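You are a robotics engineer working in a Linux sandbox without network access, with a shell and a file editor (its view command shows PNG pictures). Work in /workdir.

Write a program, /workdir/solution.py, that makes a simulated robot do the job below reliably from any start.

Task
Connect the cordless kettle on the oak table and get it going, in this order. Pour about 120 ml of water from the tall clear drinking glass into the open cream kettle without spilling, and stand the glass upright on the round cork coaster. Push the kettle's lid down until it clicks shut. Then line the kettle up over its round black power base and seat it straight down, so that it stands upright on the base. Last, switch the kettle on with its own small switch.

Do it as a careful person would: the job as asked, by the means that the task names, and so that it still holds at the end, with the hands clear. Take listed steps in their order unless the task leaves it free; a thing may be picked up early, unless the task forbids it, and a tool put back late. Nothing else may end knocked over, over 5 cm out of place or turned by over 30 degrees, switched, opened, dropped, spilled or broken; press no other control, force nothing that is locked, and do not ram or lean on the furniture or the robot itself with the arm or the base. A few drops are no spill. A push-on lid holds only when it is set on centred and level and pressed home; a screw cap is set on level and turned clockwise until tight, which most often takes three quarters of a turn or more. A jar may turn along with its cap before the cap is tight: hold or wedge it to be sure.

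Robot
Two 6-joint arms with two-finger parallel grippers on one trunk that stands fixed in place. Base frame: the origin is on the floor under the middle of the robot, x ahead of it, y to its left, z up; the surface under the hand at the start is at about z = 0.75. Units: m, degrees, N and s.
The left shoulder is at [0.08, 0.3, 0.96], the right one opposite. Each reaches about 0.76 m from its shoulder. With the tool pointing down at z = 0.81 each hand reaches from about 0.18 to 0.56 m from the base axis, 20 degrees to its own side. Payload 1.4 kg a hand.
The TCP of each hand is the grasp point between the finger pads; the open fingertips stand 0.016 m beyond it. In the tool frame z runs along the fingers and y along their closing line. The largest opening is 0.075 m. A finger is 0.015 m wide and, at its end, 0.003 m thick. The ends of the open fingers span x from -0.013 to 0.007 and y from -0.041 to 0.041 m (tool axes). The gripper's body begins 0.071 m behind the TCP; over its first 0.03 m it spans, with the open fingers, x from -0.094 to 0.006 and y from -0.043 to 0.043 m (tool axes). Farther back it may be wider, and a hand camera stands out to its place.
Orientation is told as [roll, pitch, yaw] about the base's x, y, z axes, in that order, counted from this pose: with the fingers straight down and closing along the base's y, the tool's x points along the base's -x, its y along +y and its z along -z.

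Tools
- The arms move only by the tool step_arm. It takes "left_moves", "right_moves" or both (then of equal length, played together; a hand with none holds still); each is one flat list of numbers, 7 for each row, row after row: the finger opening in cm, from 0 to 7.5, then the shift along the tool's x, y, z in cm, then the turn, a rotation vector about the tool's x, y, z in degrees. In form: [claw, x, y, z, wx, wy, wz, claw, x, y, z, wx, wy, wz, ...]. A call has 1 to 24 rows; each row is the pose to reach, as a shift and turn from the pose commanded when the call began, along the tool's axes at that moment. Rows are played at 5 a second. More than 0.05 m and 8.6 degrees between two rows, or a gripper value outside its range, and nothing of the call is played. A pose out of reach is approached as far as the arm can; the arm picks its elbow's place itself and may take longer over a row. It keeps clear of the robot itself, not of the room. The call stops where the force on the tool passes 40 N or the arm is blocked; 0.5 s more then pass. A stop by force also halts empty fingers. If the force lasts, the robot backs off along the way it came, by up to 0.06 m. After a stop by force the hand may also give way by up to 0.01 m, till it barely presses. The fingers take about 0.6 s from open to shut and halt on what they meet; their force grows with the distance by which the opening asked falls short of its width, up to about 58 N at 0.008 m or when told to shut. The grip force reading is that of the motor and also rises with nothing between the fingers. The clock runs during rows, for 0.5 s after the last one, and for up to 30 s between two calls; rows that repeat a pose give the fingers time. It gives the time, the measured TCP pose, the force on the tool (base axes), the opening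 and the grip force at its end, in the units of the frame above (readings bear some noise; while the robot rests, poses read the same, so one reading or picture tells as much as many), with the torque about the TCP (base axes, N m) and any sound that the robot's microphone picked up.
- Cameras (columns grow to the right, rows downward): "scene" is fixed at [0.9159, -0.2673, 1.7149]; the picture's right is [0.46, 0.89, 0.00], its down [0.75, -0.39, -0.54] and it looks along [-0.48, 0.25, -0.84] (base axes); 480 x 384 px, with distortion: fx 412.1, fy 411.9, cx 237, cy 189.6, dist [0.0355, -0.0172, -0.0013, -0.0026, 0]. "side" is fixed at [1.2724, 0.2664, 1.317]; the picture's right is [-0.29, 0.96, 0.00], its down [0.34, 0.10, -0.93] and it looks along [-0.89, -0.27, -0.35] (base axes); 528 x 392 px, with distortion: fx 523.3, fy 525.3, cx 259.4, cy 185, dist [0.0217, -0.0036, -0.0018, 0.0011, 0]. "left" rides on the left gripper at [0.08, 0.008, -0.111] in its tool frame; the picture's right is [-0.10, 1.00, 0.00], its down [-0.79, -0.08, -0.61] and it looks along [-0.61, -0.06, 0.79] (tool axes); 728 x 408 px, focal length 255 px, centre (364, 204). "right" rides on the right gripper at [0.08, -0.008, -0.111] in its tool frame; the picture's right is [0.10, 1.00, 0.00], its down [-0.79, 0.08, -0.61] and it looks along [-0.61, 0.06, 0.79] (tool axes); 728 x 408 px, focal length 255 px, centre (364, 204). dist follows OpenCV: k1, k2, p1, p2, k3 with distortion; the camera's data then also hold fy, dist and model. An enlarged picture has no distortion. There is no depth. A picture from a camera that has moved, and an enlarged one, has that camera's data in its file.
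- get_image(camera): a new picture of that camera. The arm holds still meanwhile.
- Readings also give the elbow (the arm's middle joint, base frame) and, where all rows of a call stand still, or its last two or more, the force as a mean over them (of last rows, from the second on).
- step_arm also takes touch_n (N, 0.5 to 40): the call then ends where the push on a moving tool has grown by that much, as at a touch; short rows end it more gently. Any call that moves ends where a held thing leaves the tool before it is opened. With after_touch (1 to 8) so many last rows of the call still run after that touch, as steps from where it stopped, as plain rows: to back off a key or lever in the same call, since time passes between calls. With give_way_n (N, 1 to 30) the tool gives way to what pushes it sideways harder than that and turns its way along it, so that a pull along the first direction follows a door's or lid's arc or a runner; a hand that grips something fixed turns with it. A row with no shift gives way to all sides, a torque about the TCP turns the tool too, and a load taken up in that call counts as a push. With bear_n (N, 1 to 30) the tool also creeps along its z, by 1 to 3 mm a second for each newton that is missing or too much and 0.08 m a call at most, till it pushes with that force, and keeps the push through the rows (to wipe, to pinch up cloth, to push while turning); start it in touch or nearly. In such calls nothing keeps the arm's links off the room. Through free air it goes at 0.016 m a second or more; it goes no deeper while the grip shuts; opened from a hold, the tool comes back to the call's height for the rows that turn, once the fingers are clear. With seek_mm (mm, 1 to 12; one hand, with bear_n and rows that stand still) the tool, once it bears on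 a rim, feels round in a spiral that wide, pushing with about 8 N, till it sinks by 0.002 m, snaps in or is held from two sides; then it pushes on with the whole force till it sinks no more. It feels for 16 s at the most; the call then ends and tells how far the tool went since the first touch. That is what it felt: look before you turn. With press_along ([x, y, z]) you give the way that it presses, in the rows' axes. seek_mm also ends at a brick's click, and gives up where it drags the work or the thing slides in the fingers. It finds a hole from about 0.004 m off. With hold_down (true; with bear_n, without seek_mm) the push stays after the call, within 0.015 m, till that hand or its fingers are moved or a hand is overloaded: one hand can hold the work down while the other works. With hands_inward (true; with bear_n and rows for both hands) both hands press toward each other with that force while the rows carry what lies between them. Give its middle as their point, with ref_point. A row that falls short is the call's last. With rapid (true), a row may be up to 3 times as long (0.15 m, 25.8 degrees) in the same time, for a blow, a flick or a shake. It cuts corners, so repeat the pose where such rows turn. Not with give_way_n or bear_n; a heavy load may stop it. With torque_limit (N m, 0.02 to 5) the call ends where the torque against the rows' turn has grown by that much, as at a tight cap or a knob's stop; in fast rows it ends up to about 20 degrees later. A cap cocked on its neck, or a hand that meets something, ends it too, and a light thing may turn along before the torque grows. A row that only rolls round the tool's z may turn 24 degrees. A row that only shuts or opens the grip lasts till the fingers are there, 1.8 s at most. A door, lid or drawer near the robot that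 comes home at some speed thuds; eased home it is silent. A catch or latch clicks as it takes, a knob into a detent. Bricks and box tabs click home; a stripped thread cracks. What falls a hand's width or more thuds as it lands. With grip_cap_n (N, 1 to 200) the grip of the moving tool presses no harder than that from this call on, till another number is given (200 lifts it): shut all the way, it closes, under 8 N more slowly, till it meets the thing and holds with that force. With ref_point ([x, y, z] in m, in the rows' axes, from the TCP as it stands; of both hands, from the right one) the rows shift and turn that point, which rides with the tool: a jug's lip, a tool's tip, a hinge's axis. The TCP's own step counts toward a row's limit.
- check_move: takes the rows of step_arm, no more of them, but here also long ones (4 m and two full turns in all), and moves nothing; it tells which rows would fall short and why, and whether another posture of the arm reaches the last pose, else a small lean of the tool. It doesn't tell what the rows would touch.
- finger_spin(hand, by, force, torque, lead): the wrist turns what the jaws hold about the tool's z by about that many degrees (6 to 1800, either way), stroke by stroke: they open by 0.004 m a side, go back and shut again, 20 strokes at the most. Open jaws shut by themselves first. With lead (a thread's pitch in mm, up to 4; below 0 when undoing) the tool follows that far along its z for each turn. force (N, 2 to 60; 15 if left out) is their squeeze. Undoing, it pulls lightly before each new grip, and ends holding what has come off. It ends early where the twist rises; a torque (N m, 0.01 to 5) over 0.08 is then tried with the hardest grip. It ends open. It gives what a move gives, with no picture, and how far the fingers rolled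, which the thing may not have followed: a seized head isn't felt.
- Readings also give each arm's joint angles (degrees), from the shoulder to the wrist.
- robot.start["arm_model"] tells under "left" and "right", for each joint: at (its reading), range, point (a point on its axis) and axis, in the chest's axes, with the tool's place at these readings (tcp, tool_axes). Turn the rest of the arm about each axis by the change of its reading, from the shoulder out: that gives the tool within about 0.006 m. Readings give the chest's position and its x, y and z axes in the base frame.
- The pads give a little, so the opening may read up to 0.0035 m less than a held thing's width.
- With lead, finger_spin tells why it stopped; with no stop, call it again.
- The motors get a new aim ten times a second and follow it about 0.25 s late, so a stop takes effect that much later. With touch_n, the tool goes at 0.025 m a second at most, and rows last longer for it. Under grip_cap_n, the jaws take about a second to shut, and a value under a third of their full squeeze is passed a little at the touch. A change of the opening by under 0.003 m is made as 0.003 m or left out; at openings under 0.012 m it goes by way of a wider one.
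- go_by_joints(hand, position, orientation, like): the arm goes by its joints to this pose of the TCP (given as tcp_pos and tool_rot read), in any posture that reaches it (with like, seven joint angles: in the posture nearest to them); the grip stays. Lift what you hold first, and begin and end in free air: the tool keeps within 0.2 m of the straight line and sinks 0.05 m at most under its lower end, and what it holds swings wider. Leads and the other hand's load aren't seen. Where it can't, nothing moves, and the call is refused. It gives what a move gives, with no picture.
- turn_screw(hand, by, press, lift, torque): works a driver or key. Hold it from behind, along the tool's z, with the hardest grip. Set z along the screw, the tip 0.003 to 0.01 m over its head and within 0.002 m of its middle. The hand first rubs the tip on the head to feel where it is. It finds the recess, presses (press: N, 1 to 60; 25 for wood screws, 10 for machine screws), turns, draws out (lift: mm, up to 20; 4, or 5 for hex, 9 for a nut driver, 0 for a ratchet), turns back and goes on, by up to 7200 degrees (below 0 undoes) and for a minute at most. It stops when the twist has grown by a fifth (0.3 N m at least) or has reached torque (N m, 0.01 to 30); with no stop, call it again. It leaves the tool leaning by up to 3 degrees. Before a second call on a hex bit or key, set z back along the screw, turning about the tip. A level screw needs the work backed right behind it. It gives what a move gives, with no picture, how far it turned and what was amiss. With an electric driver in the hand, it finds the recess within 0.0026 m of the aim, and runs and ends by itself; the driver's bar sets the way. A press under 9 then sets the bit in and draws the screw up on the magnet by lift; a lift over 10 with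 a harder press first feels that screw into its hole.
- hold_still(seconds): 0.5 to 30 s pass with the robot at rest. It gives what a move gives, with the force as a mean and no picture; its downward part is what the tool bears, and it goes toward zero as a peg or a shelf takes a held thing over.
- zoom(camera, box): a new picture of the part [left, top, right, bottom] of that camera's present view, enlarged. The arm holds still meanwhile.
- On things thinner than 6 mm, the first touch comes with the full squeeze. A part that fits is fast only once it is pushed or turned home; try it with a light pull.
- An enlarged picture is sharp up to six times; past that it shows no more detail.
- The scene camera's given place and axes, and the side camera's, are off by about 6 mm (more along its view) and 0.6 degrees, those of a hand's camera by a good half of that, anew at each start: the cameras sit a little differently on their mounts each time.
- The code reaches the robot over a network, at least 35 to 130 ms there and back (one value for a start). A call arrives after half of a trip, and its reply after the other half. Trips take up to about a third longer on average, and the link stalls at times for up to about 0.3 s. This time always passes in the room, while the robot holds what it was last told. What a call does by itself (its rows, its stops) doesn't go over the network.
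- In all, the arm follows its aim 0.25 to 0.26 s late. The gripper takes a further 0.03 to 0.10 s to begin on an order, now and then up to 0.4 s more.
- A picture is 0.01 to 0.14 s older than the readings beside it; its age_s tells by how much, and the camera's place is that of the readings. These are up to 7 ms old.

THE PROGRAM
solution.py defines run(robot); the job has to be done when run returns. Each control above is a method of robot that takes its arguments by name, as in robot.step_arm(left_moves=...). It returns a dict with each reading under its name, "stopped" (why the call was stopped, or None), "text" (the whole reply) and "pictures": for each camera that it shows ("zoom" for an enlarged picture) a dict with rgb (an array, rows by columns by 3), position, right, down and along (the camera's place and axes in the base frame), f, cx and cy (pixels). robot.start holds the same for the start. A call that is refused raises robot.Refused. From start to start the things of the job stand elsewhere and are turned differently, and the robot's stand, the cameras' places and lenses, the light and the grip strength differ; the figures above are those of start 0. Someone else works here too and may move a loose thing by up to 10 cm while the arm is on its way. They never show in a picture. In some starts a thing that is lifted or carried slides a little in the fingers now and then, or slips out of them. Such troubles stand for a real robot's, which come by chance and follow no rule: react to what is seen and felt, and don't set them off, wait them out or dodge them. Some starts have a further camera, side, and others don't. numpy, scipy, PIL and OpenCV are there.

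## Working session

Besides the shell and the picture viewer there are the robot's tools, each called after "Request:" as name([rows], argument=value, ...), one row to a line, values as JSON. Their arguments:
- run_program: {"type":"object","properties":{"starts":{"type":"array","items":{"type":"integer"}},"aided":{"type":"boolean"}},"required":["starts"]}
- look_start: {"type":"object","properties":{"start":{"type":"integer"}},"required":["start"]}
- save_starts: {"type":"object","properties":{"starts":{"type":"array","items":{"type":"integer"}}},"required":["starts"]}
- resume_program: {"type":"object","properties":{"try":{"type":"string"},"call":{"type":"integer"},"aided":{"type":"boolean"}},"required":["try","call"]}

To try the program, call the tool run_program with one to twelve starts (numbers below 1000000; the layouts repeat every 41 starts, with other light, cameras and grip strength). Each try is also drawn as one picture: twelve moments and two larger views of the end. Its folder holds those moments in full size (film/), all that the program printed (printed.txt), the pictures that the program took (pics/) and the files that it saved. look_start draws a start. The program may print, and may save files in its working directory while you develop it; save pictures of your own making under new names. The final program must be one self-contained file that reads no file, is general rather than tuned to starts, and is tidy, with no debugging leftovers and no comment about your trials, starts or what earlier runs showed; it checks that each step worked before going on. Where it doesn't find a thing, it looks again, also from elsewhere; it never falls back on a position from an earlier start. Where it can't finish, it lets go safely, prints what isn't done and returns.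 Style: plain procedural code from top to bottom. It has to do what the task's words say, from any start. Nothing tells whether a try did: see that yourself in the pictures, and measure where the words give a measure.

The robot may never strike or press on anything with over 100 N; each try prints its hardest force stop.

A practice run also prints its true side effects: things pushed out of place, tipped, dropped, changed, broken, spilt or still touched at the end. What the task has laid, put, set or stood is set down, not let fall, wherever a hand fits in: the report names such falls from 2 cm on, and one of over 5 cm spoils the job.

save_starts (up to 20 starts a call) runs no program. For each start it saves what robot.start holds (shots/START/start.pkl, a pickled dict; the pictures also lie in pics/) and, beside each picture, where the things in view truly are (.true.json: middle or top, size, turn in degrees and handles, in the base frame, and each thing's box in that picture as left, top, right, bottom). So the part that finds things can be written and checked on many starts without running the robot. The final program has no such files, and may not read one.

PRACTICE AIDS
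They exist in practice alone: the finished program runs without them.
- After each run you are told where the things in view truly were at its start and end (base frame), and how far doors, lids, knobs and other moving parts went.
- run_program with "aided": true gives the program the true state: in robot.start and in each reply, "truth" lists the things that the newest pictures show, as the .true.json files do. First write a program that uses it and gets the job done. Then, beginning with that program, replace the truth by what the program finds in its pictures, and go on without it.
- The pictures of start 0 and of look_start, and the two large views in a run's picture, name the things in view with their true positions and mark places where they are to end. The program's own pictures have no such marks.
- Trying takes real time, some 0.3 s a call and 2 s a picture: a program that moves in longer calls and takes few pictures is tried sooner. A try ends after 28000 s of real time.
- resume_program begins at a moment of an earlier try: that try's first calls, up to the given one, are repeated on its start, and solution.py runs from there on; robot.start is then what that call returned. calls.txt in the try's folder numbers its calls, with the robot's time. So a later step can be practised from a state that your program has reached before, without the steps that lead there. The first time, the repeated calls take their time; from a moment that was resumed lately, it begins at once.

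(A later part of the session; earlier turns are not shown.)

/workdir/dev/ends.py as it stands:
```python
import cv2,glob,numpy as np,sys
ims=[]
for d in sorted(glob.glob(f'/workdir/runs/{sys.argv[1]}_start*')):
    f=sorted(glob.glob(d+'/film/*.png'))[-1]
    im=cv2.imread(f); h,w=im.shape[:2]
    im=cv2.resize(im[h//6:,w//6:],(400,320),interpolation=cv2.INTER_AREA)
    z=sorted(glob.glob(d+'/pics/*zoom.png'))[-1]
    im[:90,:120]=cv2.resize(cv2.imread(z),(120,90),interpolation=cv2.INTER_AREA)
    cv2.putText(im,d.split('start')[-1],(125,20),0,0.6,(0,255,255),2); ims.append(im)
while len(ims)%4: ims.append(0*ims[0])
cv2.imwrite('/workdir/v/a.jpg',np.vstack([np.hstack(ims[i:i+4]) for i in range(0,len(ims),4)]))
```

View /workdir/v/a.jpg

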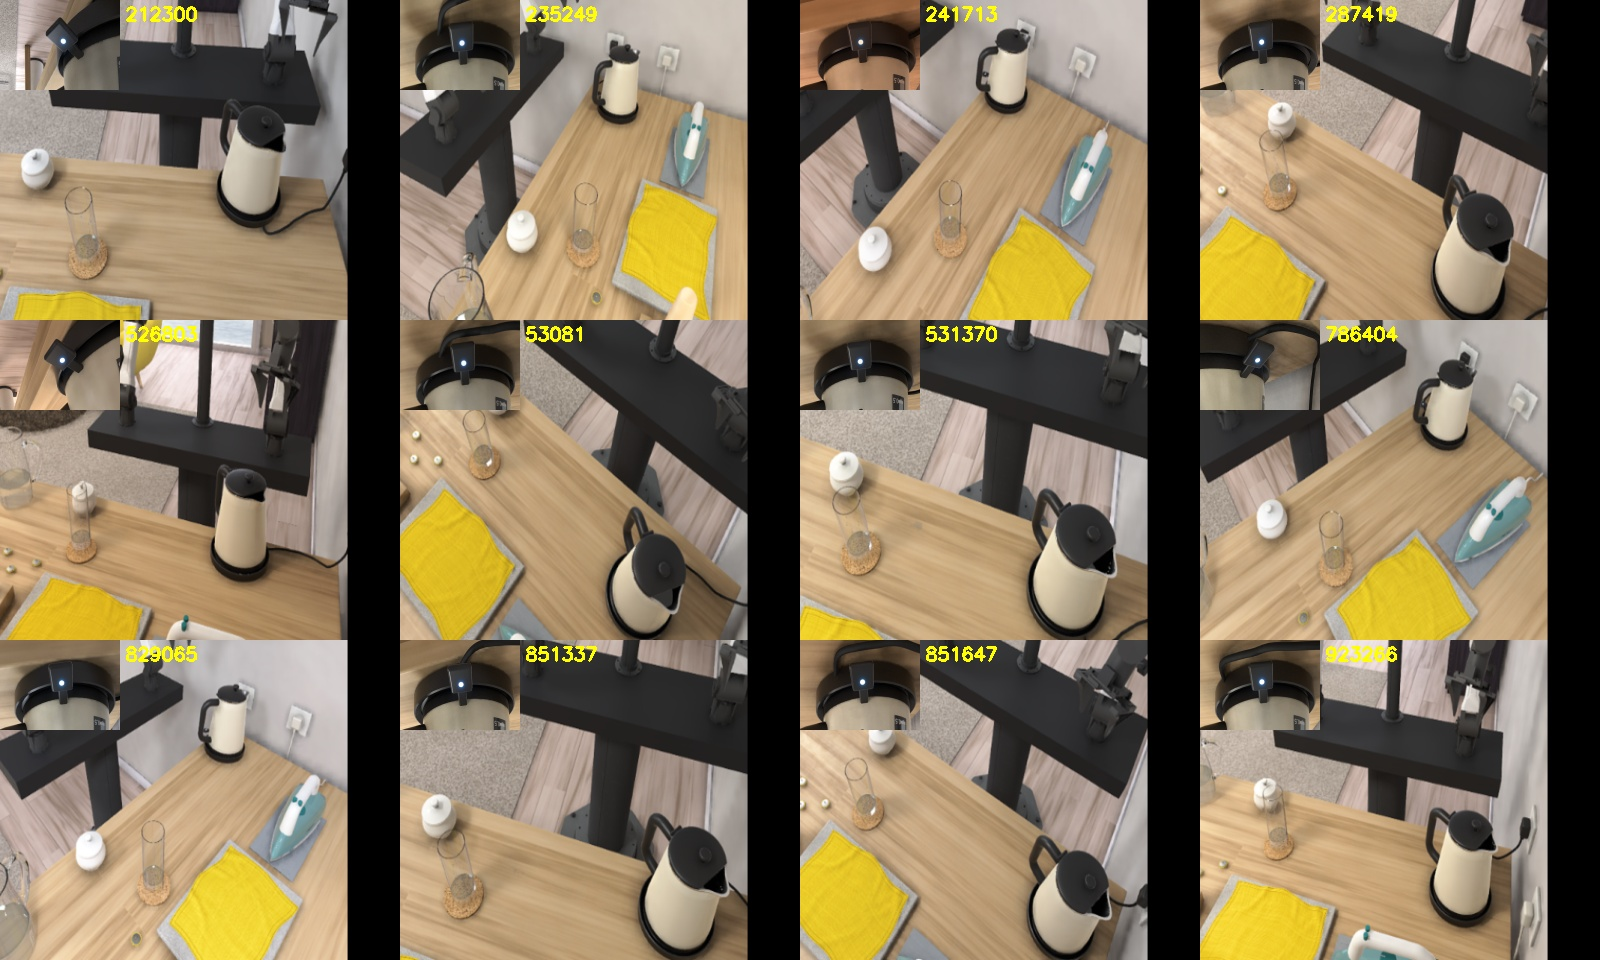

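Request:
run_program(starts=[646043,281585,634888,300180,791913,122642,346168,952690,763092,838565,139030,428145], aided=false)

```text
start 646043: the program ran to its end; ended at 250 s after 197 calls; force stops 0; side effects: none; picture: runs/056_start646043/film.png
truly, at the start (base frame, m): tall glass middle [0.493, -0.153, 0.838], turned -103.0 degrees; kettle middle [0.532, 0.011, 0.848], turned 174.0 degrees; coaster middle [0.656, -0.29, 0.753], turned -175.0 degrees; kettle lid middle [0.51, 0.013, 1.006], turned to 81.8 degrees (shut 0.0, open 82.0); kettle base top [0.473, 0.271, 0.767], turned 95.0 degrees; kettle switch middle [0.517, 0.11, 0.772], turned to 0.0 degrees (shut 0.0, open 14.0); sugar bowl lid middle [0.48, -0.36, 0.826], turned 90.0 degrees; sugar bowl middle [0.48, -0.36, 0.782], turned 90.0 degrees; kettle base middle [0.473, 0.271, 0.761], turned 95.0 degrees; kettle base cord middle [0.441, 0.457, 0.773]; kettle plug middle [0.47, 0.508, 0.89], turned 0.0 degrees; water jug middle [0.5, -0.6, 0.855], turned 120.0 degrees; upholstery button middle [0.725, -0.39, 0.758], turned 90.0 degrees; iron plug middle [0.72, 0.508, 0.89], turned 0.0 degrees; upholstery button middle [0.72, -0.5, 0.758], turned 90.0 degrees; upholstery button middle [0.77, -0.45, 0.758], turned 90.0 degrees
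truly, at the end (base frame, m): tall glass middle [0.655, -0.291, 0.844], turned -166.0 degrees; kettle middle [0.451, 0.246, 0.864], turned -129.0 degrees; coaster middle [0.656, -0.29, 0.753], turned -175.0 degrees; kettle lid middle [0.469, 0.268, 0.965], turned to -0.0 degrees (shut 0.0, open 82.0); kettle base top [0.473, 0.271, 0.767], turned 95.0 degrees; kettle switch middle [0.362, 0.288, 0.779], turned to 14.0 degrees (shut 0.0, open 14.0); sugar bowl lid middle [0.48, -0.36, 0.826], turned 90.0 degrees; kettle plug middle [0.47, 0.508, 0.89], turned 0.0 degrees; sugar bowl middle [0.48, -0.36, 0.782], turned 90.0 degrees; kettle base middle [0.473, 0.271, 0.761], turned 95.0 degrees; kettle base cord middle [0.441, 0.457, 0.773]
truly, parts that move: kettle lid turns from 0 (shut) to 82 (open) degrees: 81.8 at the start, -0 to 81.8 on the way, -0 at the end; kettle switch turns from 0 (shut) to 14 (open) degrees: 0 at the start, 0 to 14 on the way, 14 at the end; iron heat dial turns from 0 (shut) to 270 (open) degrees: 0 at the start, 0 to 0 on the way, 0 at the end
Poured about 118 ml.
All steps are done.

start 281585: the program ran to its end; ended at 302 s after 244 calls; force stops 0; side effects: none; picture: runs/056_start281585/film.png
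truly, at the start (base frame, m): tall glass middle [0.39, -0.12, 0.838], turned -10.0 degrees; kettle middle [0.567, 0.051, 0.848], turned -90.0 degrees; coaster middle [0.596, -0.152, 0.753], turned -170.0 degrees; kettle lid middle [0.568, 0.029, 1.006], turned to 81.8 degrees (shut 0.0, open 82.0); kettle base top [0.431, 0.411, 0.767], turned -33.0 degrees; kettle switch middle [0.471, 0.026, 0.772], turned to 0.0 degrees (shut 0.0, open 14.0); sugar bowl lid middle [0.43, -0.31, 0.826], turned 90.0 degrees; sugar bowl middle [0.43, -0.31, 0.782], turned 90.0 degrees; kettle base middle [0.431, 0.411, 0.761], turned -33.0 degrees; kettle base cord middle [0.487, 0.49, 0.779]; kettle plug middle [0.42, 0.558, 0.89], turned 0.0 degrees; water jug middle [0.45, -0.55, 0.855], turned 120.0 degrees; upholstery button middle [0.675, -0.34, 0.758], turned 90.0 degrees; upholstery button middle [0.67, -0.45, 0.758], turned 90.0 degrees; upholstery button middle [0.72, -0.4, 0.758], turned 90.0 degrees; iron plug middle [0.67, 0.558, 0.89], turned 0.0 degrees
truly, at the end (base frame, m): tall glass middle [0.594, -0.152, 0.844], turned -52.0 degrees; kettle middle [0.421, 0.381, 0.864], turned -109.0 degrees; coaster middle [0.596, -0.152, 0.753], turned -170.0 degrees; kettle lid middle [0.431, 0.407, 0.965], turned to -0.0 degrees (shut 0.0, open 82.0); kettle base top [0.431, 0.411, 0.767], turned -33.0 degrees; kettle switch middle [0.323, 0.391, 0.779], turned to 14.0 degrees (shut 0.0, open 14.0); sugar bowl lid middle [0.43, -0.31, 0.826], turned 90.0 degrees; sugar bowl middle [0.43, -0.31, 0.782], turned 90.0 degrees; kettle plug middle [0.42, 0.558, 0.89], turned 0.0 degrees; kettle base middle [0.431, 0.411, 0.761], turned -33.0 degrees; water jug middle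 [0.45, -0.55, 0.855], turned 120.0 degrees; kettle base cord middle [0.487, 0.49, 0.779]
truly, parts that move: kettle lid turns from 0 (shut) to 82 (open) degrees: 81.8 at the start, -0 to 82 on the way, -0 at the end; kettle switch turns from 0 (shut) to 14 (open) degrees: 0 at the start, 0 to 14 on the way, 14 at the end; dial turns from 0 (shut) to 355 (open) degrees: 0 at the start, 0 to 0 on the way, 0 at the end; iron heat dial turns from 0 (shut) to 270 (open) degrees: 0 at the start, 0 to 0 on the way, 0 at the end
Poured about 120 ml.
All steps are done.

start 634888: the program ran to its end; ended at 347 s after 296 calls; force stops 0; side effects: none; picture: runs/056_start634888/film.png
truly, at the start (base frame, m): tall glass middle [0.393, -0.133, 0.838], turned -177.0 degrees; kettle middle [0.531, 0.001, 0.848], turned 3.0 degrees; coaster middle [0.578, -0.216, 0.753], turned -17.0 degrees; kettle lid middle [0.553, 0.003, 1.006], turned to 81.8 degrees (shut 0.0, open 82.0); kettle base top [0.431, 0.411, 0.767], turned -150.0 degrees; kettle switch middle [0.56, -0.094, 0.772], turned to 0.0 degrees (shut 0.0, open 14.0); sugar bowl lid middle [0.43, -0.31, 0.826], turned 90.0 degrees; sugar bowl middle [0.43, -0.31, 0.782], turned 90.0 degrees; kettle base cord middle [0.381, 0.441, 0.791]; kettle base middle [0.431, 0.411, 0.761], turned -150.0 degrees; kettle plug middle [0.42, 0.558, 0.89], turned 0.0 degrees; water jug middle [0.45, -0.55, 0.855], turned 120.0 degrees; upholstery button middle [0.675, -0.34, 0.758], turned 90.0 degrees; upholstery button middle [0.67, -0.45, 0.758], turned 90.0 degrees; upholstery button middle [0.72, -0.4, 0.758], turned 90.0 degrees; iron plug middle [0.67, 0.558, 0.89], turned 0.0 degrees
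truly, at the end (base frame, m): tall glass middle [0.574, -0.213, 0.844], turned 118.0 degrees; kettle middle [0.424, 0.379, 0.866], turned -113.0 degrees; coaster middle [0.578, -0.216, 0.753], turned -17.0 degrees; kettle lid middle [0.438, 0.401, 0.968], turned to -0.0 degrees (shut 0.0, open 82.0); kettle base top [0.431, 0.412, 0.767], turned -151.0 degrees; kettle switch middle [0.324, 0.397, 0.784], turned to 14.0 degrees (shut 0.0, open 14.0); sugar bowl lid middle [0.43, -0.31, 0.826], turned 90.0 degrees; sugar bowl middle [0.43, -0.31, 0.782], turned 90.0 degrees; kettle base cord middle [0.381, 0.444, 0.785]; kettle plug middle [0.42, 0.558, 0.89], turned 0.0 degrees; kettle base middle [0.431, 0.412, 0.761], turned -151.0 degrees; water jug middle [0.45, -0.55, 0.855], turned 120.0 degrees
truly, parts that move: kettle lid turns from 0 (shut) to 82 (open) degrees: 81.8 at the start, -0 to 81.9 on the way, -0 at the end; kettle switch turns from 0 (shut) to 14 (open) degrees: 0 at the start, 0 to 14 on the way, 14 at the end; dial turns from 0 (shut) to 355 (open) degrees: 0 at the start, 0 to 0 on the way, 0 at the end; iron heat dial turns from 0 (shut) to 270 (open) degrees: 0 at the start, 0 to 0 on the way, 0 at the end
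Poured about 118 ml.
Trouble with seating the kettle on its base: the left arm stopped: stopped in row 9 (left hand): the held thing left the tool; the commanded pose is now the measured one.
All steps are done.

start 300180: the program ran to its end; ended at 244 s after 204 calls; force stops 0; side effects: none; picture: runs/056_start300180/film.png
truly, at the start (base frame, m): tall glass middle [0.328, -0.257, 0.838], turned 20.0 degrees; kettle middle [0.495, -0.008, 0.848], turned 35.0 degrees; coaster middle [0.533, -0.216, 0.753], turned -84.0 degrees; kettle lid middle [0.512, 0.005, 1.006], turned to 81.8 degrees (shut 0.0, open 82.0); kettle base top [0.398, 0.327, 0.767], turned -166.0 degrees; kettle switch middle [0.569, -0.074, 0.772], turned to 0.0 degrees (shut 0.0, open 14.0); sugar bowl lid middle [0.38, -0.36, 0.826], turned 90.0 degrees; sugar bowl middle [0.38, -0.36, 0.782], turned 90.0 degrees; kettle base middle [0.398, 0.327, 0.761], turned -166.0 degrees; kettle base cord middle [0.333, 0.385, 0.791]; kettle plug middle [0.37, 0.508, 0.89], turned 0.0 degrees; upholstery button middle [0.625, -0.39, 0.758], turned 90.0 degrees; iron plug middle [0.62, 0.508, 0.89], turned 0.0 degrees; water jug middle [0.4, -0.6, 0.855], turned 120.0 degrees; upholstery button middle [0.62, -0.5, 0.758], turned 90.0 degrees; upholstery button middle [0.67, -0.45, 0.758], turned 90.0 degrees
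truly, at the end (base frame, m): tall glass middle [0.527, -0.218, 0.844], turned -9.0 degrees; kettle middle [0.382, 0.299, 0.864], turned -120.0 degrees; coaster middle [0.533, -0.216, 0.753], turned -84.0 degrees; kettle lid middle [0.397, 0.323, 0.965], turned to -0.0 degrees (shut 0.0, open 82.0); kettle base top [0.398, 0.327, 0.767], turned -166.0 degrees; kettle switch middle [0.288, 0.326, 0.779], turned to 14.0 degrees (shut 0.0, open 14.0); kettle plug middle [0.37, 0.508, 0.89], turned 0.0 degrees; sugar bowl lid middle [0.38, -0.36, 0.826], turned 90.0 degrees; kettle base cord middle [0.333, 0.385, 0.791]; sugar bowl middle [0.38, -0.36, 0.782], turned 90.0 degrees; kettle base middle [0.398, 0.327, 0.761], turned -166.0 degrees; water jug middle [0.4, -0.6, 0.855], turned 120.0 degrees
truly, parts that move: kettle lid turns from 0 (shut) to 82 (open) degrees: 81.8 at the start, -0 to 82 on the way, -0 at the end; kettle switch turns from 0 (shut) to 14 (open) degrees: 0 at the start, 0 to 14 on the way, 14 at the end; iron heat dial turns from 0 (shut) to 270 (open) degrees: 0 at the start, 0 to 0 on the way, 0 at the end
Poured about 118 ml.
All steps are done.

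start 791913: the program ran to its end; ended at 223 s after 178 calls; force stops 0; side effects: none; picture: runs/056_start791913/film.png
truly, at the start (base frame, m): tall glass middle [0.333, -0.079, 0.838], turned 31.0 degrees; kettle middle [0.492, 0.101, 0.848], turned 103.0 degrees; coaster middle [0.529, -0.172, 0.753], turned 171.0 degrees; kettle lid middle [0.487, 0.122, 1.006], turned to 81.8 degrees (shut 0.0, open 82.0); kettle base top [0.409, 0.366, 0.767], turned -4.0 degrees; kettle switch middle [0.581, 0.146, 0.772], turned to 0.0 degrees (shut 0.0, open 14.0); sugar bowl lid middle [0.38, -0.31, 0.826], turned 90.0 degrees; sugar bowl middle [0.38, -0.31, 0.782], turned 90.0 degrees; kettle base middle [0.409, 0.366, 0.761], turned -4.0 degrees; kettle base cord middle [0.441, 0.495, 0.777]; kettle plug middle [0.37, 0.558, 0.89], turned 0.0 degrees; upholstery button middle [0.625, -0.34, 0.758], turned 90.0 degrees; water jug middle [0.4, -0.55, 0.855], turned 120.0 degrees; upholstery button middle [0.62, -0.45, 0.758], turned 90.0 degrees; iron plug middle [0.62, 0.558, 0.89], turned 0.0 degrees; lid middle [0.66, -0.55, 0.839], turned 90.0 degrees
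truly, at the end (base frame, m): tall glass middle [0.525, -0.172, 0.844], turned -47.0 degrees; kettle middle [0.396, 0.336, 0.864], turned -114.0 degrees; coaster middle [0.529, -0.172, 0.753], turned 171.0 degrees; kettle lid middle [0.408, 0.361, 0.965], turned to -0.0 degrees (shut 0.0, open 82.0); kettle base top [0.409, 0.366, 0.767], turned -4.0 degrees; kettle switch middle [0.3, 0.354, 0.779], turned to 14.0 degrees (shut 0.0, open 14.0); sugar bowl lid middle [0.38, -0.31, 0.826], turned 90.0 degrees; sugar bowl middle [0.38, -0.31, 0.782], turned 90.0 degrees; kettle plug middle [0.37, 0.558, 0.89], turned 0.0 degrees; kettle base middle [0.409, 0.366, 0.761], turned -4.0 degrees; water jug middle [0.4, -0.55, 0.855], turned 120.0 degrees; kettle base cord middle [0.441, 0.495, 0.777]
truly, parts that move: kettle lid turns from 0 (shut) to 82 (open) degrees: 81.8 at the start, -0 to 81.8 on the way, -0 at the end; kettle switch turns from 0 (shut) to 14 (open) degrees: 0 at the start, 0 to 14 on the way, 14 at the end; dial turns from 0 (shut) to 355 (open) degrees: 0 at the start, 0 to 0 on the way, 0 at the end; iron heat dial turns from 0 (shut) to 270 (open) degrees: 0 at the start, 0 to 0 on the way, 0 at the end
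Poured about 115 ml.
All steps are done.

start 122642: the program ran to its end; ended at 249 s after 199 calls; force stops 0; side effects: none; picture: runs/056_start122642/film.png
truly, at the start (base frame, m): tall glass middle [0.447, -0.252, 0.838], turned 32.0 degrees; kettle middle [0.458, -0.088, 0.848], turned 169.0 degrees; coaster middle [0.604, -0.29, 0.753], turned 170.0 degrees; kettle lid middle [0.437, -0.084, 1.006], turned to 81.8 degrees (shut 0.0, open 82.0); kettle base top [0.44, 0.253, 0.767], turned 61.0 degrees; kettle switch middle [0.454, 0.012, 0.772], turned to 0.0 degrees (shut 0.0, open 14.0); kettle base middle [0.44, 0.253, 0.761], turned 61.0 degrees; kettle plug middle [0.42, 0.458, 0.89], turned 0.0 degrees; kettle base cord middle [0.402, 0.417, 0.774]; sugar bowl lid middle [0.43, -0.41, 0.826], turned 90.0 degrees; sugar bowl middle [0.43, -0.41, 0.782], turned 90.0 degrees; iron plug middle [0.67, 0.458, 0.89], turned 0.0 degrees; water jug middle [0.45, -0.65, 0.855], turned 120.0 degrees; upholstery button middle [0.675, -0.44, 0.758], turned 90.0 degrees
truly, at the end (base frame, m): tall glass middle [0.6, -0.29, 0.844], turned 39.0 degrees; kettle middle [0.419, 0.23, 0.864], turned -129.0 degrees; coaster middle [0.604, -0.29, 0.753], turned 170.0 degrees; kettle lid middle [0.436, 0.251, 0.965], turned to -0.0 degrees (shut 0.0, open 82.0); kettle base top [0.44, 0.253, 0.767], turned 61.0 degrees; kettle switch middle [0.329, 0.271, 0.779], turned to 14.0 degrees (shut 0.0, open 14.0); kettle plug middle [0.42, 0.458, 0.89], turned 0.0 degrees; sugar bowl lid middle [0.43, -0.41, 0.826], turned 90.0 degrees; kettle base cord middle [0.402, 0.417, 0.774]; sugar bowl middle [0.43, -0.41, 0.782], turned 90.0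 degrees; kettle base middle [0.44, 0.253, 0.761], turned 61.0 degrees
truly, parts that move: kettle lid turns from 0 (shut) to 82 (open) degrees: 81.8 at the start, -0 to 81.9 on the way, -0 at the end; kettle switch turns from 0 (shut) to 14 (open) degrees: 0 at the start, 0 to 14 on the way, 14 at the end; iron heat dial turns from 0 (shut) to 270 (open) degrees: 0 at the start, 0 to 0 on the way, 0 at the end
Poured about 115 ml.
All steps are done.

start 346168: the program ran to its end; ended at 302 s after 255 calls; force stops 0; side effects: none; picture: runs/056_start346168/film.png
truly, at the start (base frame, m): tall glass middle [0.491, -0.224, 0.838], turned -97.0 degrees; kettle middle [0.557, -0.059, 0.848], turned 7.0 degrees; coaster middle [0.616, -0.227, 0.753], turned 16.0 degrees; kettle lid middle [0.579, -0.056, 1.006], turned to 81.8 degrees (shut 0.0, open 82.0); kettle base top [0.602, 0.279, 0.767], turned 102.0 degrees; kettle switch middle [0.593, -0.152, 0.772], turned to 0.0 degrees (shut 0.0, open 14.0); kettle base cord middle [0.497, 0.417, 0.775]; kettle plug middle [0.52, 0.458, 0.89], turned 0.0 degrees; kettle base middle [0.602, 0.279, 0.761], turned 102.0 degrees; sugar bowl lid middle [0.53, -0.41, 0.826], turned 90.0 degrees; sugar bowl middle [0.53, -0.41, 0.782], turned 90.0 degrees; iron plug middle [0.77, 0.458, 0.89], turned 0.0 degrees; water jug middle [0.55, -0.65, 0.855], turned 120.0 degrees
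truly, at the end (base frame, m): tall glass middle [0.614, -0.227, 0.844], turned -129.0 degrees; kettle middle [0.581, 0.256, 0.864], turned -130.0 degrees; coaster middle [0.616, -0.227, 0.753], turned 16.0 degrees; kettle lid middle [0.599, 0.278, 0.965], turned to -0.0 degrees (shut 0.0, open 82.0); kettle base top [0.602, 0.279, 0.767], turned 102.0 degrees; kettle switch middle [0.492, 0.299, 0.779], turned to 14.0 degrees (shut 0.0, open 14.0); kettle plug middle [0.52, 0.458, 0.89], turned 0.0 degrees; sugar bowl lid middle [0.53, -0.41, 0.826], turned 90.0 degrees; kettle base cord middle [0.497, 0.417, 0.775]; sugar bowl middle [0.53, -0.41, 0.782], turned 90.0 degrees
truly, parts that move: kettle lid turns from 0 (shut) to 82 (open) degrees: 81.8 at the start, -0 to 81.9 on the way, -0 at the end; kettle switch turns from 0 (shut) to 14 (open) degrees: 0 at the start, 0 to 14 on the way, 14 at the end; iron heat dial turns from 0 (shut) to 270 (open) degrees: 0 at the start, 0 to 0 on the way, 0 at the end
Trouble with pouring the water into the kettle: the kettle is not where it was.
Poured about 122 ml.
All steps are done.

start 952690: the program ran to its end; ended at 381 s after 311 calls; force stops 0; side effects: none; picture: runs/056_start952690/film.png
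truly, at the start (base frame, m): tall glass middle [0.425, -0.142, 0.838], turned -123.0 degrees; kettle middle [0.534, 0.027, 0.848], turned -9.0 degrees; coaster middle [0.571, -0.249, 0.753], turned -95.0 degrees; kettle lid middle [0.556, 0.024, 1.006], turned to 81.8 degrees (shut 0.0, open 82.0); kettle base top [0.431, 0.411, 0.767], turned -111.0 degrees; kettle switch middle [0.543, -0.072, 0.772], turned to 0.0 degrees (shut 0.0, open 14.0); sugar bowl lid middle [0.43, -0.31, 0.826], turned 90.0 degrees; sugar bowl middle [0.43, -0.31, 0.782], turned 90.0 degrees; kettle base cord middle [0.426, 0.434, 0.793]; kettle base middle [0.431, 0.411, 0.761], turned -111.0 degrees; kettle plug middle [0.42, 0.558, 0.89], turned 0.0 degrees; water jug middle [0.45, -0.55, 0.855], turned 120.0 degrees; upholstery button middle [0.675, -0.34, 0.758], turned 90.0 degrees; upholstery button middle [0.67, -0.45, 0.758], turned 90.0 degrees; upholstery button middle [0.72, -0.4, 0.758], turned 90.0 degrees; iron plug middle [0.67, 0.558, 0.89], turned 0.0 degrees
truly, at the end (base frame, m): tall glass middle [0.567, -0.248, 0.844], turned 174.0 degrees; kettle middle [0.416, 0.383, 0.869], turned -110.0 degrees; coaster middle [0.571, -0.249, 0.753], turned -95.0 degrees; kettle lid middle [0.415, 0.407, 0.971], turned to -0.0 degrees (shut 0.0, open 82.0); kettle base top [0.432, 0.415, 0.767], turned -112.0 degrees; kettle switch middle [0.327, 0.396, 0.774], turned to 14.0 degrees (shut 0.0, open 14.0); sugar bowl lid middle [0.43, -0.31, 0.826], turned 90.0 degrees; sugar bowl middle [0.43, -0.31, 0.782], turned 90.0 degrees; kettle plug middle [0.42, 0.558, 0.89], turned 0.0 degrees; kettle base cord middle [0.427, 0.44, 0.783]; kettle base middle [0.432, 0.415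, 0.761], turned -112.0 degrees; water jug middle [0.45, -0.55, 0.855], turned 120.0 degrees
truly, parts that move: kettle lid turns from 0 (shut) to 82 (open) degrees: 81.8 at the start, -0 to 81.9 on the way, -0 at the end; kettle switch turns from 0 (shut) to 14 (open) degrees: 0 at the start, 0 to 14 on the way, 14 at the end; dial turns from 0 (shut) to 355 (open) degrees: 0 at the start, 0 to 0 on the way, 0 at the end; iron heat dial turns from 0 (shut) to 270 (open) degrees: 0 at the start, 0 to 0 on the way, 0 at the end
Poured about 117 ml.
Trouble with seating the kettle on its base: the kettle is not seated on its base.
All steps are done.

start 763092: the program ran to its end; ended at 271 s after 218 calls; force stops 0; side effects: none; picture: runs/056_start763092/film.png
truly, at the start (base frame, m): tall glass middle [0.517, -0.22, 0.838], turned -180.0 degrees; kettle middle [0.548, -0.017, 0.848], turned 136.0 degrees; coaster middle [0.619, -0.216, 0.753], turned 92.0 degrees; kettle lid middle [0.532, -0.002, 1.006], turned to 81.8 degrees (shut 0.0, open 82.0); kettle base top [0.431, 0.361, 0.767], turned -53.0 degrees; kettle switch middle [0.598, 0.069, 0.772], turned to 0.0 degrees (shut 0.0, open 14.0); sugar bowl lid middle [0.43, -0.36, 0.826], turned 90.0 degrees; sugar bowl middle [0.43, -0.36, 0.782], turned 90.0 degrees; kettle base middle [0.431, 0.361, 0.761], turned -53.0 degrees; kettle base cord middle [0.451, 0.4, 0.79]; kettle plug middle [0.42, 0.508, 0.89], turned 0.0 degrees; upholstery button middle [0.675, -0.39, 0.758], turned 90.0 degrees; water jug middle [0.45, -0.6, 0.855], turned 120.0 degrees; iron plug middle [0.67, 0.508, 0.89], turned 0.0 degrees; lid middle [0.71, -0.6, 0.839], turned 90.0 degrees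; dial middle [0.6, -0.68, 0.798], turned to 0.0 degrees (shut 0.0, open 355.0)
truly, at the end (base frame, m): tall glass middle [0.618, -0.216, 0.844], turned -175.0 degrees; kettle middle [0.416, 0.335, 0.867], turned -120.0 degrees; coaster middle [0.619, -0.216, 0.753], turned 91.0 degrees; kettle lid middle [0.425, 0.355, 0.969], turned to -0.0 degrees (shut 0.0, open 82.0); kettle base top [0.431, 0.361, 0.767], turned -54.0 degrees; kettle switch middle [0.326, 0.365, 0.777], turned to 14.0 degrees (shut 0.0, open 14.0); kettle plug middle [0.42, 0.508, 0.89], turned 0.0 degrees; sugar bowl lid middle [0.43, -0.36, 0.826], turned 90.0 degrees; sugar bowl middle [0.43, -0.36, 0.782], turned 90.0 degrees; kettle base middle [0.431, 0.361, 0.761], turned -54.0 degrees; kettle base cord middle [0.452, 0.403, 0.782]
truly, parts that move: kettle lid turns from 0 (shut) to 82 (open) degrees: 81.8 at the start, -0 to 81.8 on the way, -0 at the end; kettle switch turns from 0 (shut) to 14 (open) degrees: 0 at the start, 0 to 14 on the way, 14 at the end; dial turns from 0 (shut) to 355 (open) degrees: 0 at the start, 0 to 0 on the way, 0 at the end; iron heat dial turns from 0 (shut) to 270 (open) degrees: 0 at the start, 0 to 0 on the way, 0 at the end
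Poured about 119 ml.
All steps are done.

start 838565: the program ran to its end; ended at 253 s after 214 calls; force stops 0; side effects: none; picture: runs/056_start838565/film.png
truly, at the start (base frame, m): tall glass middle [0.388, -0.167, 0.838], turned 58.0 degrees; kettle middle [0.485, 0.006, 0.848], turned -4.0 degrees; coaster middle [0.566, -0.181, 0.753], turned 174.0 degrees; kettle lid middle [0.507, 0.005, 1.006], turned to 81.8 degrees (shut 0.0, open 82.0); kettle base top [0.452, 0.348, 0.767], turned 3.0 degrees; kettle switch middle [0.502, -0.092, 0.772], turned to 0.0 degrees (shut 0.0, open 14.0); sugar bowl lid middle [0.38, -0.36, 0.826], turned 90.0 degrees; sugar bowl middle [0.38, -0.36, 0.782], turned 90.0 degrees; kettle base middle [0.452, 0.348, 0.761], turned 3.0 degrees; kettle plug middle [0.37, 0.508, 0.89], turned 0.0 degrees; kettle base cord middle [0.458, 0.467, 0.779]; upholstery button middle [0.625, -0.39, 0.758], turned 90.0 degrees; iron plug middle [0.62, 0.508, 0.89], turned 0.0 degrees; water jug middle [0.4, -0.6, 0.855], turned 120.0 degrees; upholstery button middle [0.62, -0.5, 0.758], turned 90.0 degrees; upholstery button middle [0.67, -0.45, 0.758], turned 90.0 degrees
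truly, at the end (base frame, m): tall glass middle [0.568, -0.182, 0.844], turned 22.0 degrees; kettle middle [0.437, 0.318, 0.864], turned -120.0 degrees; coaster middle [0.566, -0.181, 0.753], turned 174.0 degrees; kettle lid middle [0.451, 0.342, 0.965], turned to -0.0 degrees (shut 0.0, open 82.0); kettle base top [0.452, 0.348, 0.767], turned 3.0 degrees; kettle switch middle [0.342, 0.345, 0.779], turned to 14.0 degrees (shut 0.0, open 14.0); sugar bowl lid middle [0.38, -0.36, 0.826], turned 90.0 degrees; kettle plug middle [0.37, 0.508, 0.89], turned 0.0 degrees; sugar bowl middle [0.38, -0.36, 0.782], turned 90.0 degrees; kettle base middle [0.452, 0.348, 0.761], turned 3.0 degrees; kettle base cord middle [0.458, 0.467, 0.779]; water jug middle [0.4, -0.6, 0.855], turned 120.0 degrees
truly, parts that move: kettle lid turns from 0 (shut) to 82 (open) degrees: 81.8 at the start, -0 to 81.9 on the way, -0 at the end; kettle switch turns from 0 (shut) to 14 (open) degrees: 0 at the start, 0 to 14 on the way, 14 at the end; iron heat dial turns from 0 (shut) to 270 (open) degrees: 0 at the start, 0 to 0 on the way, 0 at the end
Poured about 117 ml.
All steps are done.

start 139030: the program ran to its end; ended at 243 s after 199 calls; force stops 0; side effects: none; picture: runs/056_start139030/film.png
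truly, at the start (base frame, m): tall glass middle [0.387, -0.153, 0.838], turned 111.0 degrees; kettle middle [0.49, -0.002, 0.848], turned -170.0 degrees; coaster middle [0.568, -0.242, 0.753], turned -95.0 degrees; kettle lid middle [0.469, -0.006, 1.006], turned to 81.8 degrees (shut 0.0, open 82.0); kettle base top [0.509, 0.271, 0.767], turned 146.0 degrees; kettle switch middle [0.45, 0.089, 0.772], turned to 0.0 degrees (shut 0.0, open 14.0); sugar bowl lid middle [0.43, -0.36, 0.826], turned 90.0 degrees; sugar bowl middle [0.43, -0.36, 0.782], turned 90.0 degrees; kettle base cord middle [0.402, 0.402, 0.779]; kettle base middle [0.509, 0.271, 0.761], turned 146.0 degrees; kettle plug middle [0.42, 0.508, 0.89], turned 0.0 degrees; water jug middle [0.45, -0.6, 0.855], turned 120.0 degrees; upholstery button middle [0.675, -0.39, 0.758], turned 90.0 degrees; iron plug middle [0.67, 0.508, 0.89], turned 0.0 degrees; upholstery button middle [0.67, -0.5, 0.758], turned 90.0 degrees; upholstery button middle [0.72, -0.45, 0.758], turned 90.0 degrees
truly, at the end (base frame, m): tall glass middle [0.569, -0.243, 0.844], turned 41.0 degrees; kettle middle [0.491, 0.245, 0.864], turned -129.0 degrees; coaster middle [0.568, -0.242, 0.753], turned -95.0 degrees; kettle lid middle [0.509, 0.267, 0.965], turned to -0.0 degrees (shut 0.0, open 82.0); kettle base top [0.509, 0.271, 0.767], turned 146.0 degrees; kettle switch middle [0.402, 0.288, 0.779], turned to 14.0 degrees (shut 0.0, open 14.0); kettle plug middle [0.42, 0.508, 0.89], turned 0.0 degrees; sugar bowl lid middle [0.43, -0.36, 0.826], turned 90.0 degrees; kettle base cord middle [0.402, 0.402, 0.779]; sugar bowl middle [0.43, -0.36, 0.782], turned 90.0 degrees; kettle base middle [0.509, 0.271,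 0.761], turned 146.0 degrees
truly, parts that move: kettle lid turns from 0 (shut) to 82 (open) degrees: 81.8 at the start, -0 to 81.9 on the way, -0 at the end; kettle switch turns from 0 (shut) to 14 (open) degrees: 0 at the start, 0 to 14 on the way, 14 at the end; iron heat dial turns from 0 (shut) to 270 (open) degrees: 0 at the start, 0 to 0 on the way, 0 at the end
Poured about 120 ml.
All steps are done.

start 428145: the program ran to its end; ended at 205 s after 180 calls; force stops 0; side effects: none; picture: runs/056_start428145/film.png
truly, at the start (base frame, m): tall glass middle [0.343, -0.23, 0.838], turned 93.0 degrees; kettle middle [0.48, 0.021, 0.848], turned 90.0 degrees; coaster middle [0.54, -0.182, 0.753], turned -24.0 degrees; kettle lid middle [0.479, 0.043, 1.006], turned to 81.8 degrees (shut 0.0, open 82.0); kettle base top [0.486, 0.306, 0.767], turned 180.0 degrees; kettle switch middle [0.577, 0.045, 0.772], turned to 0.0 degrees (shut 0.0, open 14.0); sugar bowl lid middle [0.38, -0.36, 0.826], turned 90.0 degrees; sugar bowl middle [0.38, -0.36, 0.782], turned 90.0 degrees; kettle base cord middle [0.371, 0.384, 0.785]; kettle base middle [0.486, 0.306, 0.761], turned 180.0 degrees; kettle plug middle [0.37, 0.508, 0.89], turned 0.0 degrees; upholstery button middle [0.625, -0.39, 0.758], turned 90.0 degrees; iron plug middle [0.62, 0.508, 0.89], turned 0.0 degrees; water jug middle [0.4, -0.6, 0.855], turned 120.0 degrees; upholstery button middle [0.62, -0.5, 0.758], turned 90.0 degrees; upholstery button middle [0.67, -0.45, 0.758], turned 90.0 degrees
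truly, at the end (base frame, m): tall glass middle [0.536, -0.186, 0.844], turned 77.0 degrees; kettle middle [0.467, 0.281, 0.864], turned -124.0 degrees; coaster middle [0.54, -0.182, 0.753], turned -24.0 degrees; kettle lid middle [0.483, 0.304, 0.965], turned to -0.0 degrees (shut 0.0, open 82.0); kettle base top [0.486, 0.306, 0.767], turned 180.0 degrees; kettle switch middle [0.374, 0.315, 0.779], turned to 14.0 degrees (shut 0.0, open 14.0); sugar bowl lid middle [0.38, -0.36, 0.826], turned 90.0 degrees; kettle plug middle [0.37, 0.508, 0.89], turned 0.0 degrees; kettle base cord middle [0.371, 0.384, 0.785]; sugar bowl middle [0.38, -0.36, 0.782], turned 90.0 degrees; kettle base middle [0.486, 0.306, 0.761], turned 180.0 degrees; water jug middle [0.4, -0.6, 0.855], turned 120.0 degrees
truly, parts that move: kettle lid turns from 0 (shut) to 82 (open) degrees: 81.8 at the start, -0 to 81.8 on the way, -0 at the end; kettle switch turns from 0 (shut) to 14 (open) degrees: 0 at the start, 0 to 14 on the way, 14 at the end; iron heat dial turns from 0 (shut) to 270 (open) degrees: 0 at the start, 0 to 0 on the way, 0 at the end
Poured about 119 ml.
All steps are done.
```

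```bash
cd /workdir; export OMP_NUM_THREADS=1 OPENBLAS_NUM_THREADS=1; python dev/ends.py 056; ls -lt dev | awk '{print $6,$7,$8,$9}' | head -150 | column -c 200; grep -il cord dev/*.py src/* | head -30
```

```text
dev/u3.pybash: column: command not found
```

View /workdir/v/a.jpg

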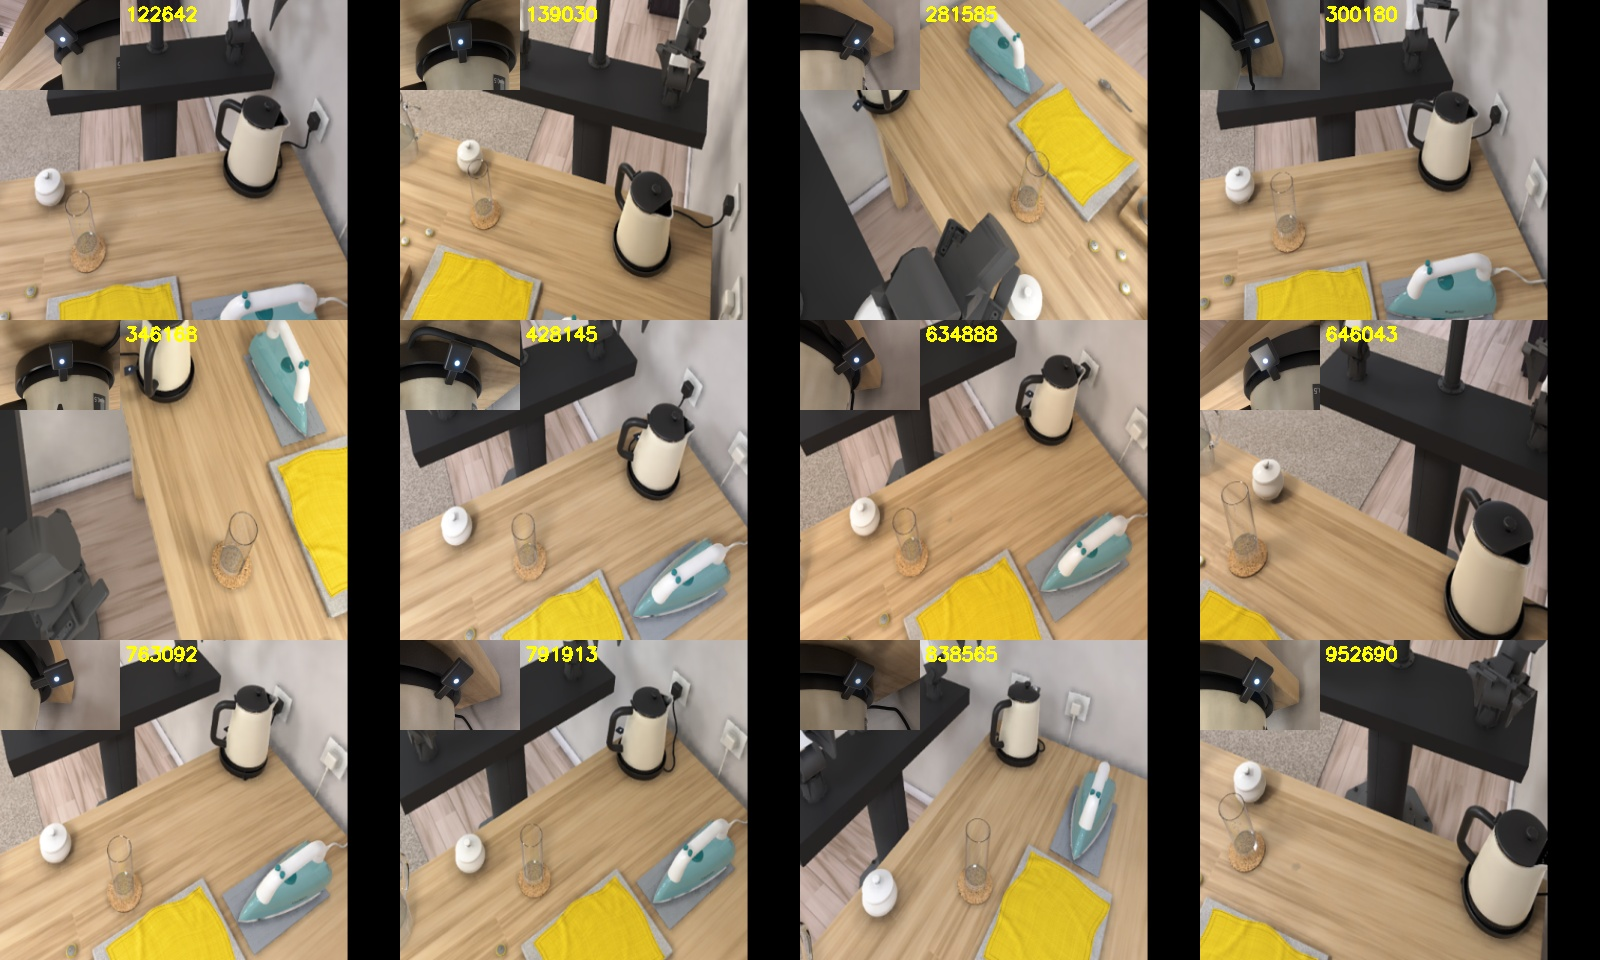

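```bash
cd /workdir; ls -t dev | tr '\n' ' ' | fold -w 200; echo; ls runs/056_start952690/pics | grep png | tr '\n' ' ' | fold -w 200; echo; ls runs | cut -c1-3 | uniq -c | tr '\n' ' '
```

```text
final_055.py t_ref.py e30.py x_drop3.py t_fall3.py x_resume.py t_fall2.py e29.py t_blk.py t_fall.py final_051.py x_after.py e28.py src_e27 g10.py g9_0.pkl o1.txt o2.txt g9_1.pkl g9.py g8.py x_weak.py 
g7.py e27.py e26.py g6.py g5_1.pkl g5_0.pkl g5.py g4.py g3.py g2_0.pkl g2_1.pkl g2.py g1.py pics.py ends.py final_046.py e25.py t_sim.py t_tip3.py tips2.npy t_tip2.py tips.npy t_tip.py harness.py t_sw
2.py e24.py t_mem.py t_sw.py e23.py t_lev2.py t_lev.py x_false.py ed.py src_033 e22.py expo.py t_rim.py t_rim0.py t_slid.py show.py final_033.py fake.py x_mix.py e21.py t_slide.py t_lag.py e20.py e19.
py x_drop2.py t_lean.py e18.py e17.py e16.py u4.py x_drop.py e15.py u3.py u2.py u1.py tz.py e14.py ty.py tx.py e13.py tw.py tv.py x_sw.py tu.py tt.py e12.py ts.py tr.py tq.py tp.py to.py tn.py why.py 
fall.sh lvtest2.py lvtest.py lvset.py lv.py bodyfit2.py bodyfit.py x_body.py lagm.py x_block.py blk.py tj.py mk.sh tm.py fk.py tl.py tk.py ti.py te.py tg.py th.py lib.py tf.py Da.pkl Db.pkl td.py s1.p
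y tc.py tb.py ta.py t9.py e11.py e10.py t8.py e9.py t7.py e8.py e7.py st5.py st4.py st3.py plan0.py st2.py t6.py e6.py an4.py e5.py e4.py xload.py e3.py an3.py an2.py e2.py xcal.py plan0c.py cal0.py t
5.py st1.py t4.py t3.py t2.py err0.pkl fit.pkl fitshape.py shape.py t1.py vis0.py e1.py xmove.py kin.py mont.py truth.py 
000_left.png 000_right.png 000_scene.png 000_side.png 013_left.png 014_right.png 015_zoom.png 016_zoom.png 017_zoom.png 018_zoom.png 019_zoom.png 020_zoom.png 022_zoom.png 023_zoom.png 024_zoom.png 02
5_zoom.png 026_zoom.png 027_zoom.png 028_zoom.png 031_left.png 033_left.png 035_left.png 038_left.png 039_zoom.png 044_left.png 045_zoom.png 050_left.png 051_zoom.png 056_left.png 059_left.png 061_lef
t.png 063_left.png 068_left.png 069_zoom.png 075_left.png 076_zoom.png 082_right.png 085_right.png 088_right.png 090_right.png 095_right.png 099_right.png 100_zoom.png 101_zoom.png 102_zoom.png 103_zo
om.png 104_zoom.png 105_zoom.png 107_right.png 108_zoom.png 121_right.png 122_zoom.png 123_zoom.png 124_zoom.png 125_zoom.png 127_zoom.png 128_zoom.png 130_right.png 131_zoom.png 144_right.png 145_zoo
m.png 146_zoom.png 147_zoom.png 148_zoom.png 149_zoom.png 150_zoom.png 152_right.png 153_zoom.png 166_right.png 167_zoom.png 168_zoom.png 169_zoom.png 170_zoom.png 171_zoom.png 172_zoom.png 174_zoom.p
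ng 176_right.png 177_zoom.png 178_zoom.png 179_zoom.png 185_right.png 186_zoom.png 188_zoom.png 189_zoom.png 190_zoom.png 191_zoom.png 194_left.png 196_left.png 198_left.png 204_zoom.png 205_zoom.png 
206_zoom.png 207_zoom.png 209_zoom.png 211_left.png 213_left.png 214_zoom.png 217_left.png 218_zoom.png 220_left.png 226_left.png 227_zoom.png 228_zoom.png 229_zoom.png 232_zoom.png 233_zoom.png 234_z
oom.png 235_left.png 237_zoom.png 238_zoom.png 239_zoom.png 240_left.png 242_zoom.png 243_zoom.png 244_zoom.png 245_left.png 249_zoom.png 250_zoom.png 251_zoom.png 252_left.png 254_zoom.png 255_zoom.p
ng 256_zoom.png 257_left.png 260_zoom.png 261_zoom.png 262_zoom.png 263_left.png 266_zoom.png 267_zoom.png 268_zoom.png 269_left.png 273_left.png 274_zoom.png 275_zoom.png 276_zoom.png 282_left.png 28
3_right.png 284_zoom.png 285_zoom.png 286_zoom.png 287_zoom.png 288_zoom.png 291_left.png 293_left.png 296_left.png 298_left.png 304_left.png 305_zoom.png 306_zoom.png 307_zoom.png 309_zoom.png 310_zo
om.png 311_zoom.png 312_left.png 315_zoom.png 316_zoom.png 317_zoom.png 318_left.png 320_zoom.png 321_zoom.png 322_zoom.png 323_left.png 327_left.png 328_zoom.png 329_zoom.png 330_zoom.png 335_left.pn
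g 337_left.png 339_left.png 341_zoom.png 345_zoom.png 
      1 003       1 004       1 005       1 006       1 007       1 008       1 009       1 010       1 011       1 012       1 013       1 014       1 015      12 016       2 017       8 018       1 019       1 020       8 021      12 022       1 023       1 024       1 025      12 027       8 028      12 029       6 030      12 031      10 032      12 033       4 034      12 041      12 042      12 043      11 044      11 045      12 046      12 047       2 048       4 049      12 050      12 051       1 052       8 053       8 054      12 055      12 056 
```

```bash
cd /workdir; sed -n '/^def seat_kettle/,/^def switch_on/p' src/p5* | head -220
```

```text
def seat_kettle():
    """Carry the kettle over its base, line it up and lower it; if it lands off centre, lift it and aim off."""
    if is_seated():
        return
    if touches_base(pose("kettle")) and taking_merit() < 0:
        draw_off_base()
    if not touches_base(pose("kettle")):
        make_handy([plan_carry])
    stops = np.array([pose("kettle"), at(z=0.03) @ plan_carry()[1]]) @ CARRY_WAYS[-1]
    watch("right", "base", at(z=0.06) @ pose("base"), stops)
    if not touches_base(pose("kettle")):
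        observe("base", look_at("base", ["right"]))
    reach("left", "kettle", CARRY_WAYS, 0.045)
    set_opening("left", 0.028)
    move("left", pose("kettle") @ at(-0.015) @ CARRY_WAYS[-1], 0.005)
    grasp("left", "kettle", 0.045, 0.021)
    lift(0.045, FULL_KETTLE)
    observe_held([look("left")] + look_at("kettle", ["right"] + fixed_cameras()))
    if now["held"]["grip"][2, 3] > CARRY_WAYS[-1, 2, 3] + 0.018:
        raise RuntimeError("the kettle has slid down in the fingers")
    learn_trim("left")
    drift = np.zeros(2)
    for _ in range(4):
        for _ in range(4):
            merit, seat = plan_seat(now["held"]["grip"])
            if merit < 0:
                raise RuntimeError("the base is out of reach")
            seat = at(*-drift) @ seat
            carry(np.concatenate([way_to(at(z=0.024) @ seat), [at(z=0.036) @ seat]]), None, 0.045, 8 * DEG)
            look_at_seat()
            learn_trim("left")
            if np.linalg.norm(off_centre() + drift) < 0.006:
                break
        set_down(at(*pose("base")[:2, 3] - drift, seat[2, 3]) @ rot(2, yaw_of(seat)))
        look_at_seat()
        if is_seated():
            break
        drift = np.clip(drift + off_centre(), -0.015, 0.015)
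        lift(0.036, FULL_KETTLE)
    else:
        raise RuntimeError("the kettle does not land in the middle of its base")
    let_go()
    now["seatings"] += 1
    views = [look("left")] + look_at("base", ["right"] + fixed_cameras(), 0.05)
    observe("base", views)
    observe("kettle", views)
    if not is_seated():
        raise RuntimeError("the kettle is not seated on its base")


# ---------------------------------------------------------------- the switch

def lamp_is_lit():
    """Whether the left camera shows the blue lamp on the switch's paddle."""
    paddle = pose("kettle") @ SWITCH
    view = look("left", paddle[:3, 3], 0.04)
    corners = project(view, place(paddle, rings((0.016, 0.003), (0.016, -0.012))))
    inside = cv2.fillConvexPoly(np.zeros_like(view["free"]), cv2.convexHull(corners.astype(np.int32)), 1)
    red, _, blue = view["rgb"][inside > 0].T
    return np.sum(blue - red > 35) > 0.001 * len(red) + 5


def switch_on():
```

```bash
cd /workdir; cat dev/pics.py; python dev/pics.py runs/056_start952690 530 3 217,218,227,228,232,233,235,249,250,251,252,274; sed -n '/^def is_seated/,/^def seat_kettle/p' src/p5*
```

```text
import cv2,glob,numpy as np,sys
d,w,cols=sys.argv[1],int(sys.argv[2]),int(sys.argv[3]); ims=[]
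for n in sys.argv[4].split(','):
    f=glob.glob(f'/workdir/runs/{d}/pics/{int(n):03d}_*.png')[0]; im=cv2.imread(f); h=int(w*0.7)
    s=min(w/im.shape[1],h/im.shape[0]); im=cv2.resize(im,None,fx=s,fy=s,interpolation=cv2.INTER_AREA)
    o=np.zeros((h,w,3),np.uint8); o[:im.shape[0],:im.shape[1]]=im[:h,:w]; cv2.putText(o,f.split('/')[-1],(4,16),0,0.5,(0,255,255),1); ims.append(o)
while len(ims)%cols: ims.append(0*ims[0])
cv2.imwrite('/workdir/v/a.jpg',np.vstack([np.hstack(ims[i:i+cols]) for i in range(0,len(ims),cols)]))
def is_seated():
    """Whether the kettle stands in its base. A lean that comes back at each seating is put up with more and more."""
    return np.linalg.norm(off_centre()) < 0.007 and tilt_of(pose("kettle")) < (4.75 + 0.75 * now["seatings"]) * DEG


def look_at_seat():
    """Update the held kettle and its base from all sides; gives how far the base has gone."""
    views = [look(camera, (pose("base") @ at(z=0.07))[:3, 3], 0.19) for camera in ["right"] + fixed_cameras()]
    views.insert(0, look("left"))
    observe_held(views)
    return observe("base", views)


def seat_kettle():Traceback (most recent call last):
  File "/workdir/dev/pics.py", line 4, in <module>
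    f=glob.glob(f'/workdir/runs/{d}/pics/{int(n):03d}_*.png')[0]; im=cv2.imread(f); h=int(w*0.7)
      ~~~~~~~~~~~~~~~~~~~~~~~~~~~~~~~~~~~~~~~~~~~~~~~~~~~~~~~^^^
IndexError: list index out of range
```

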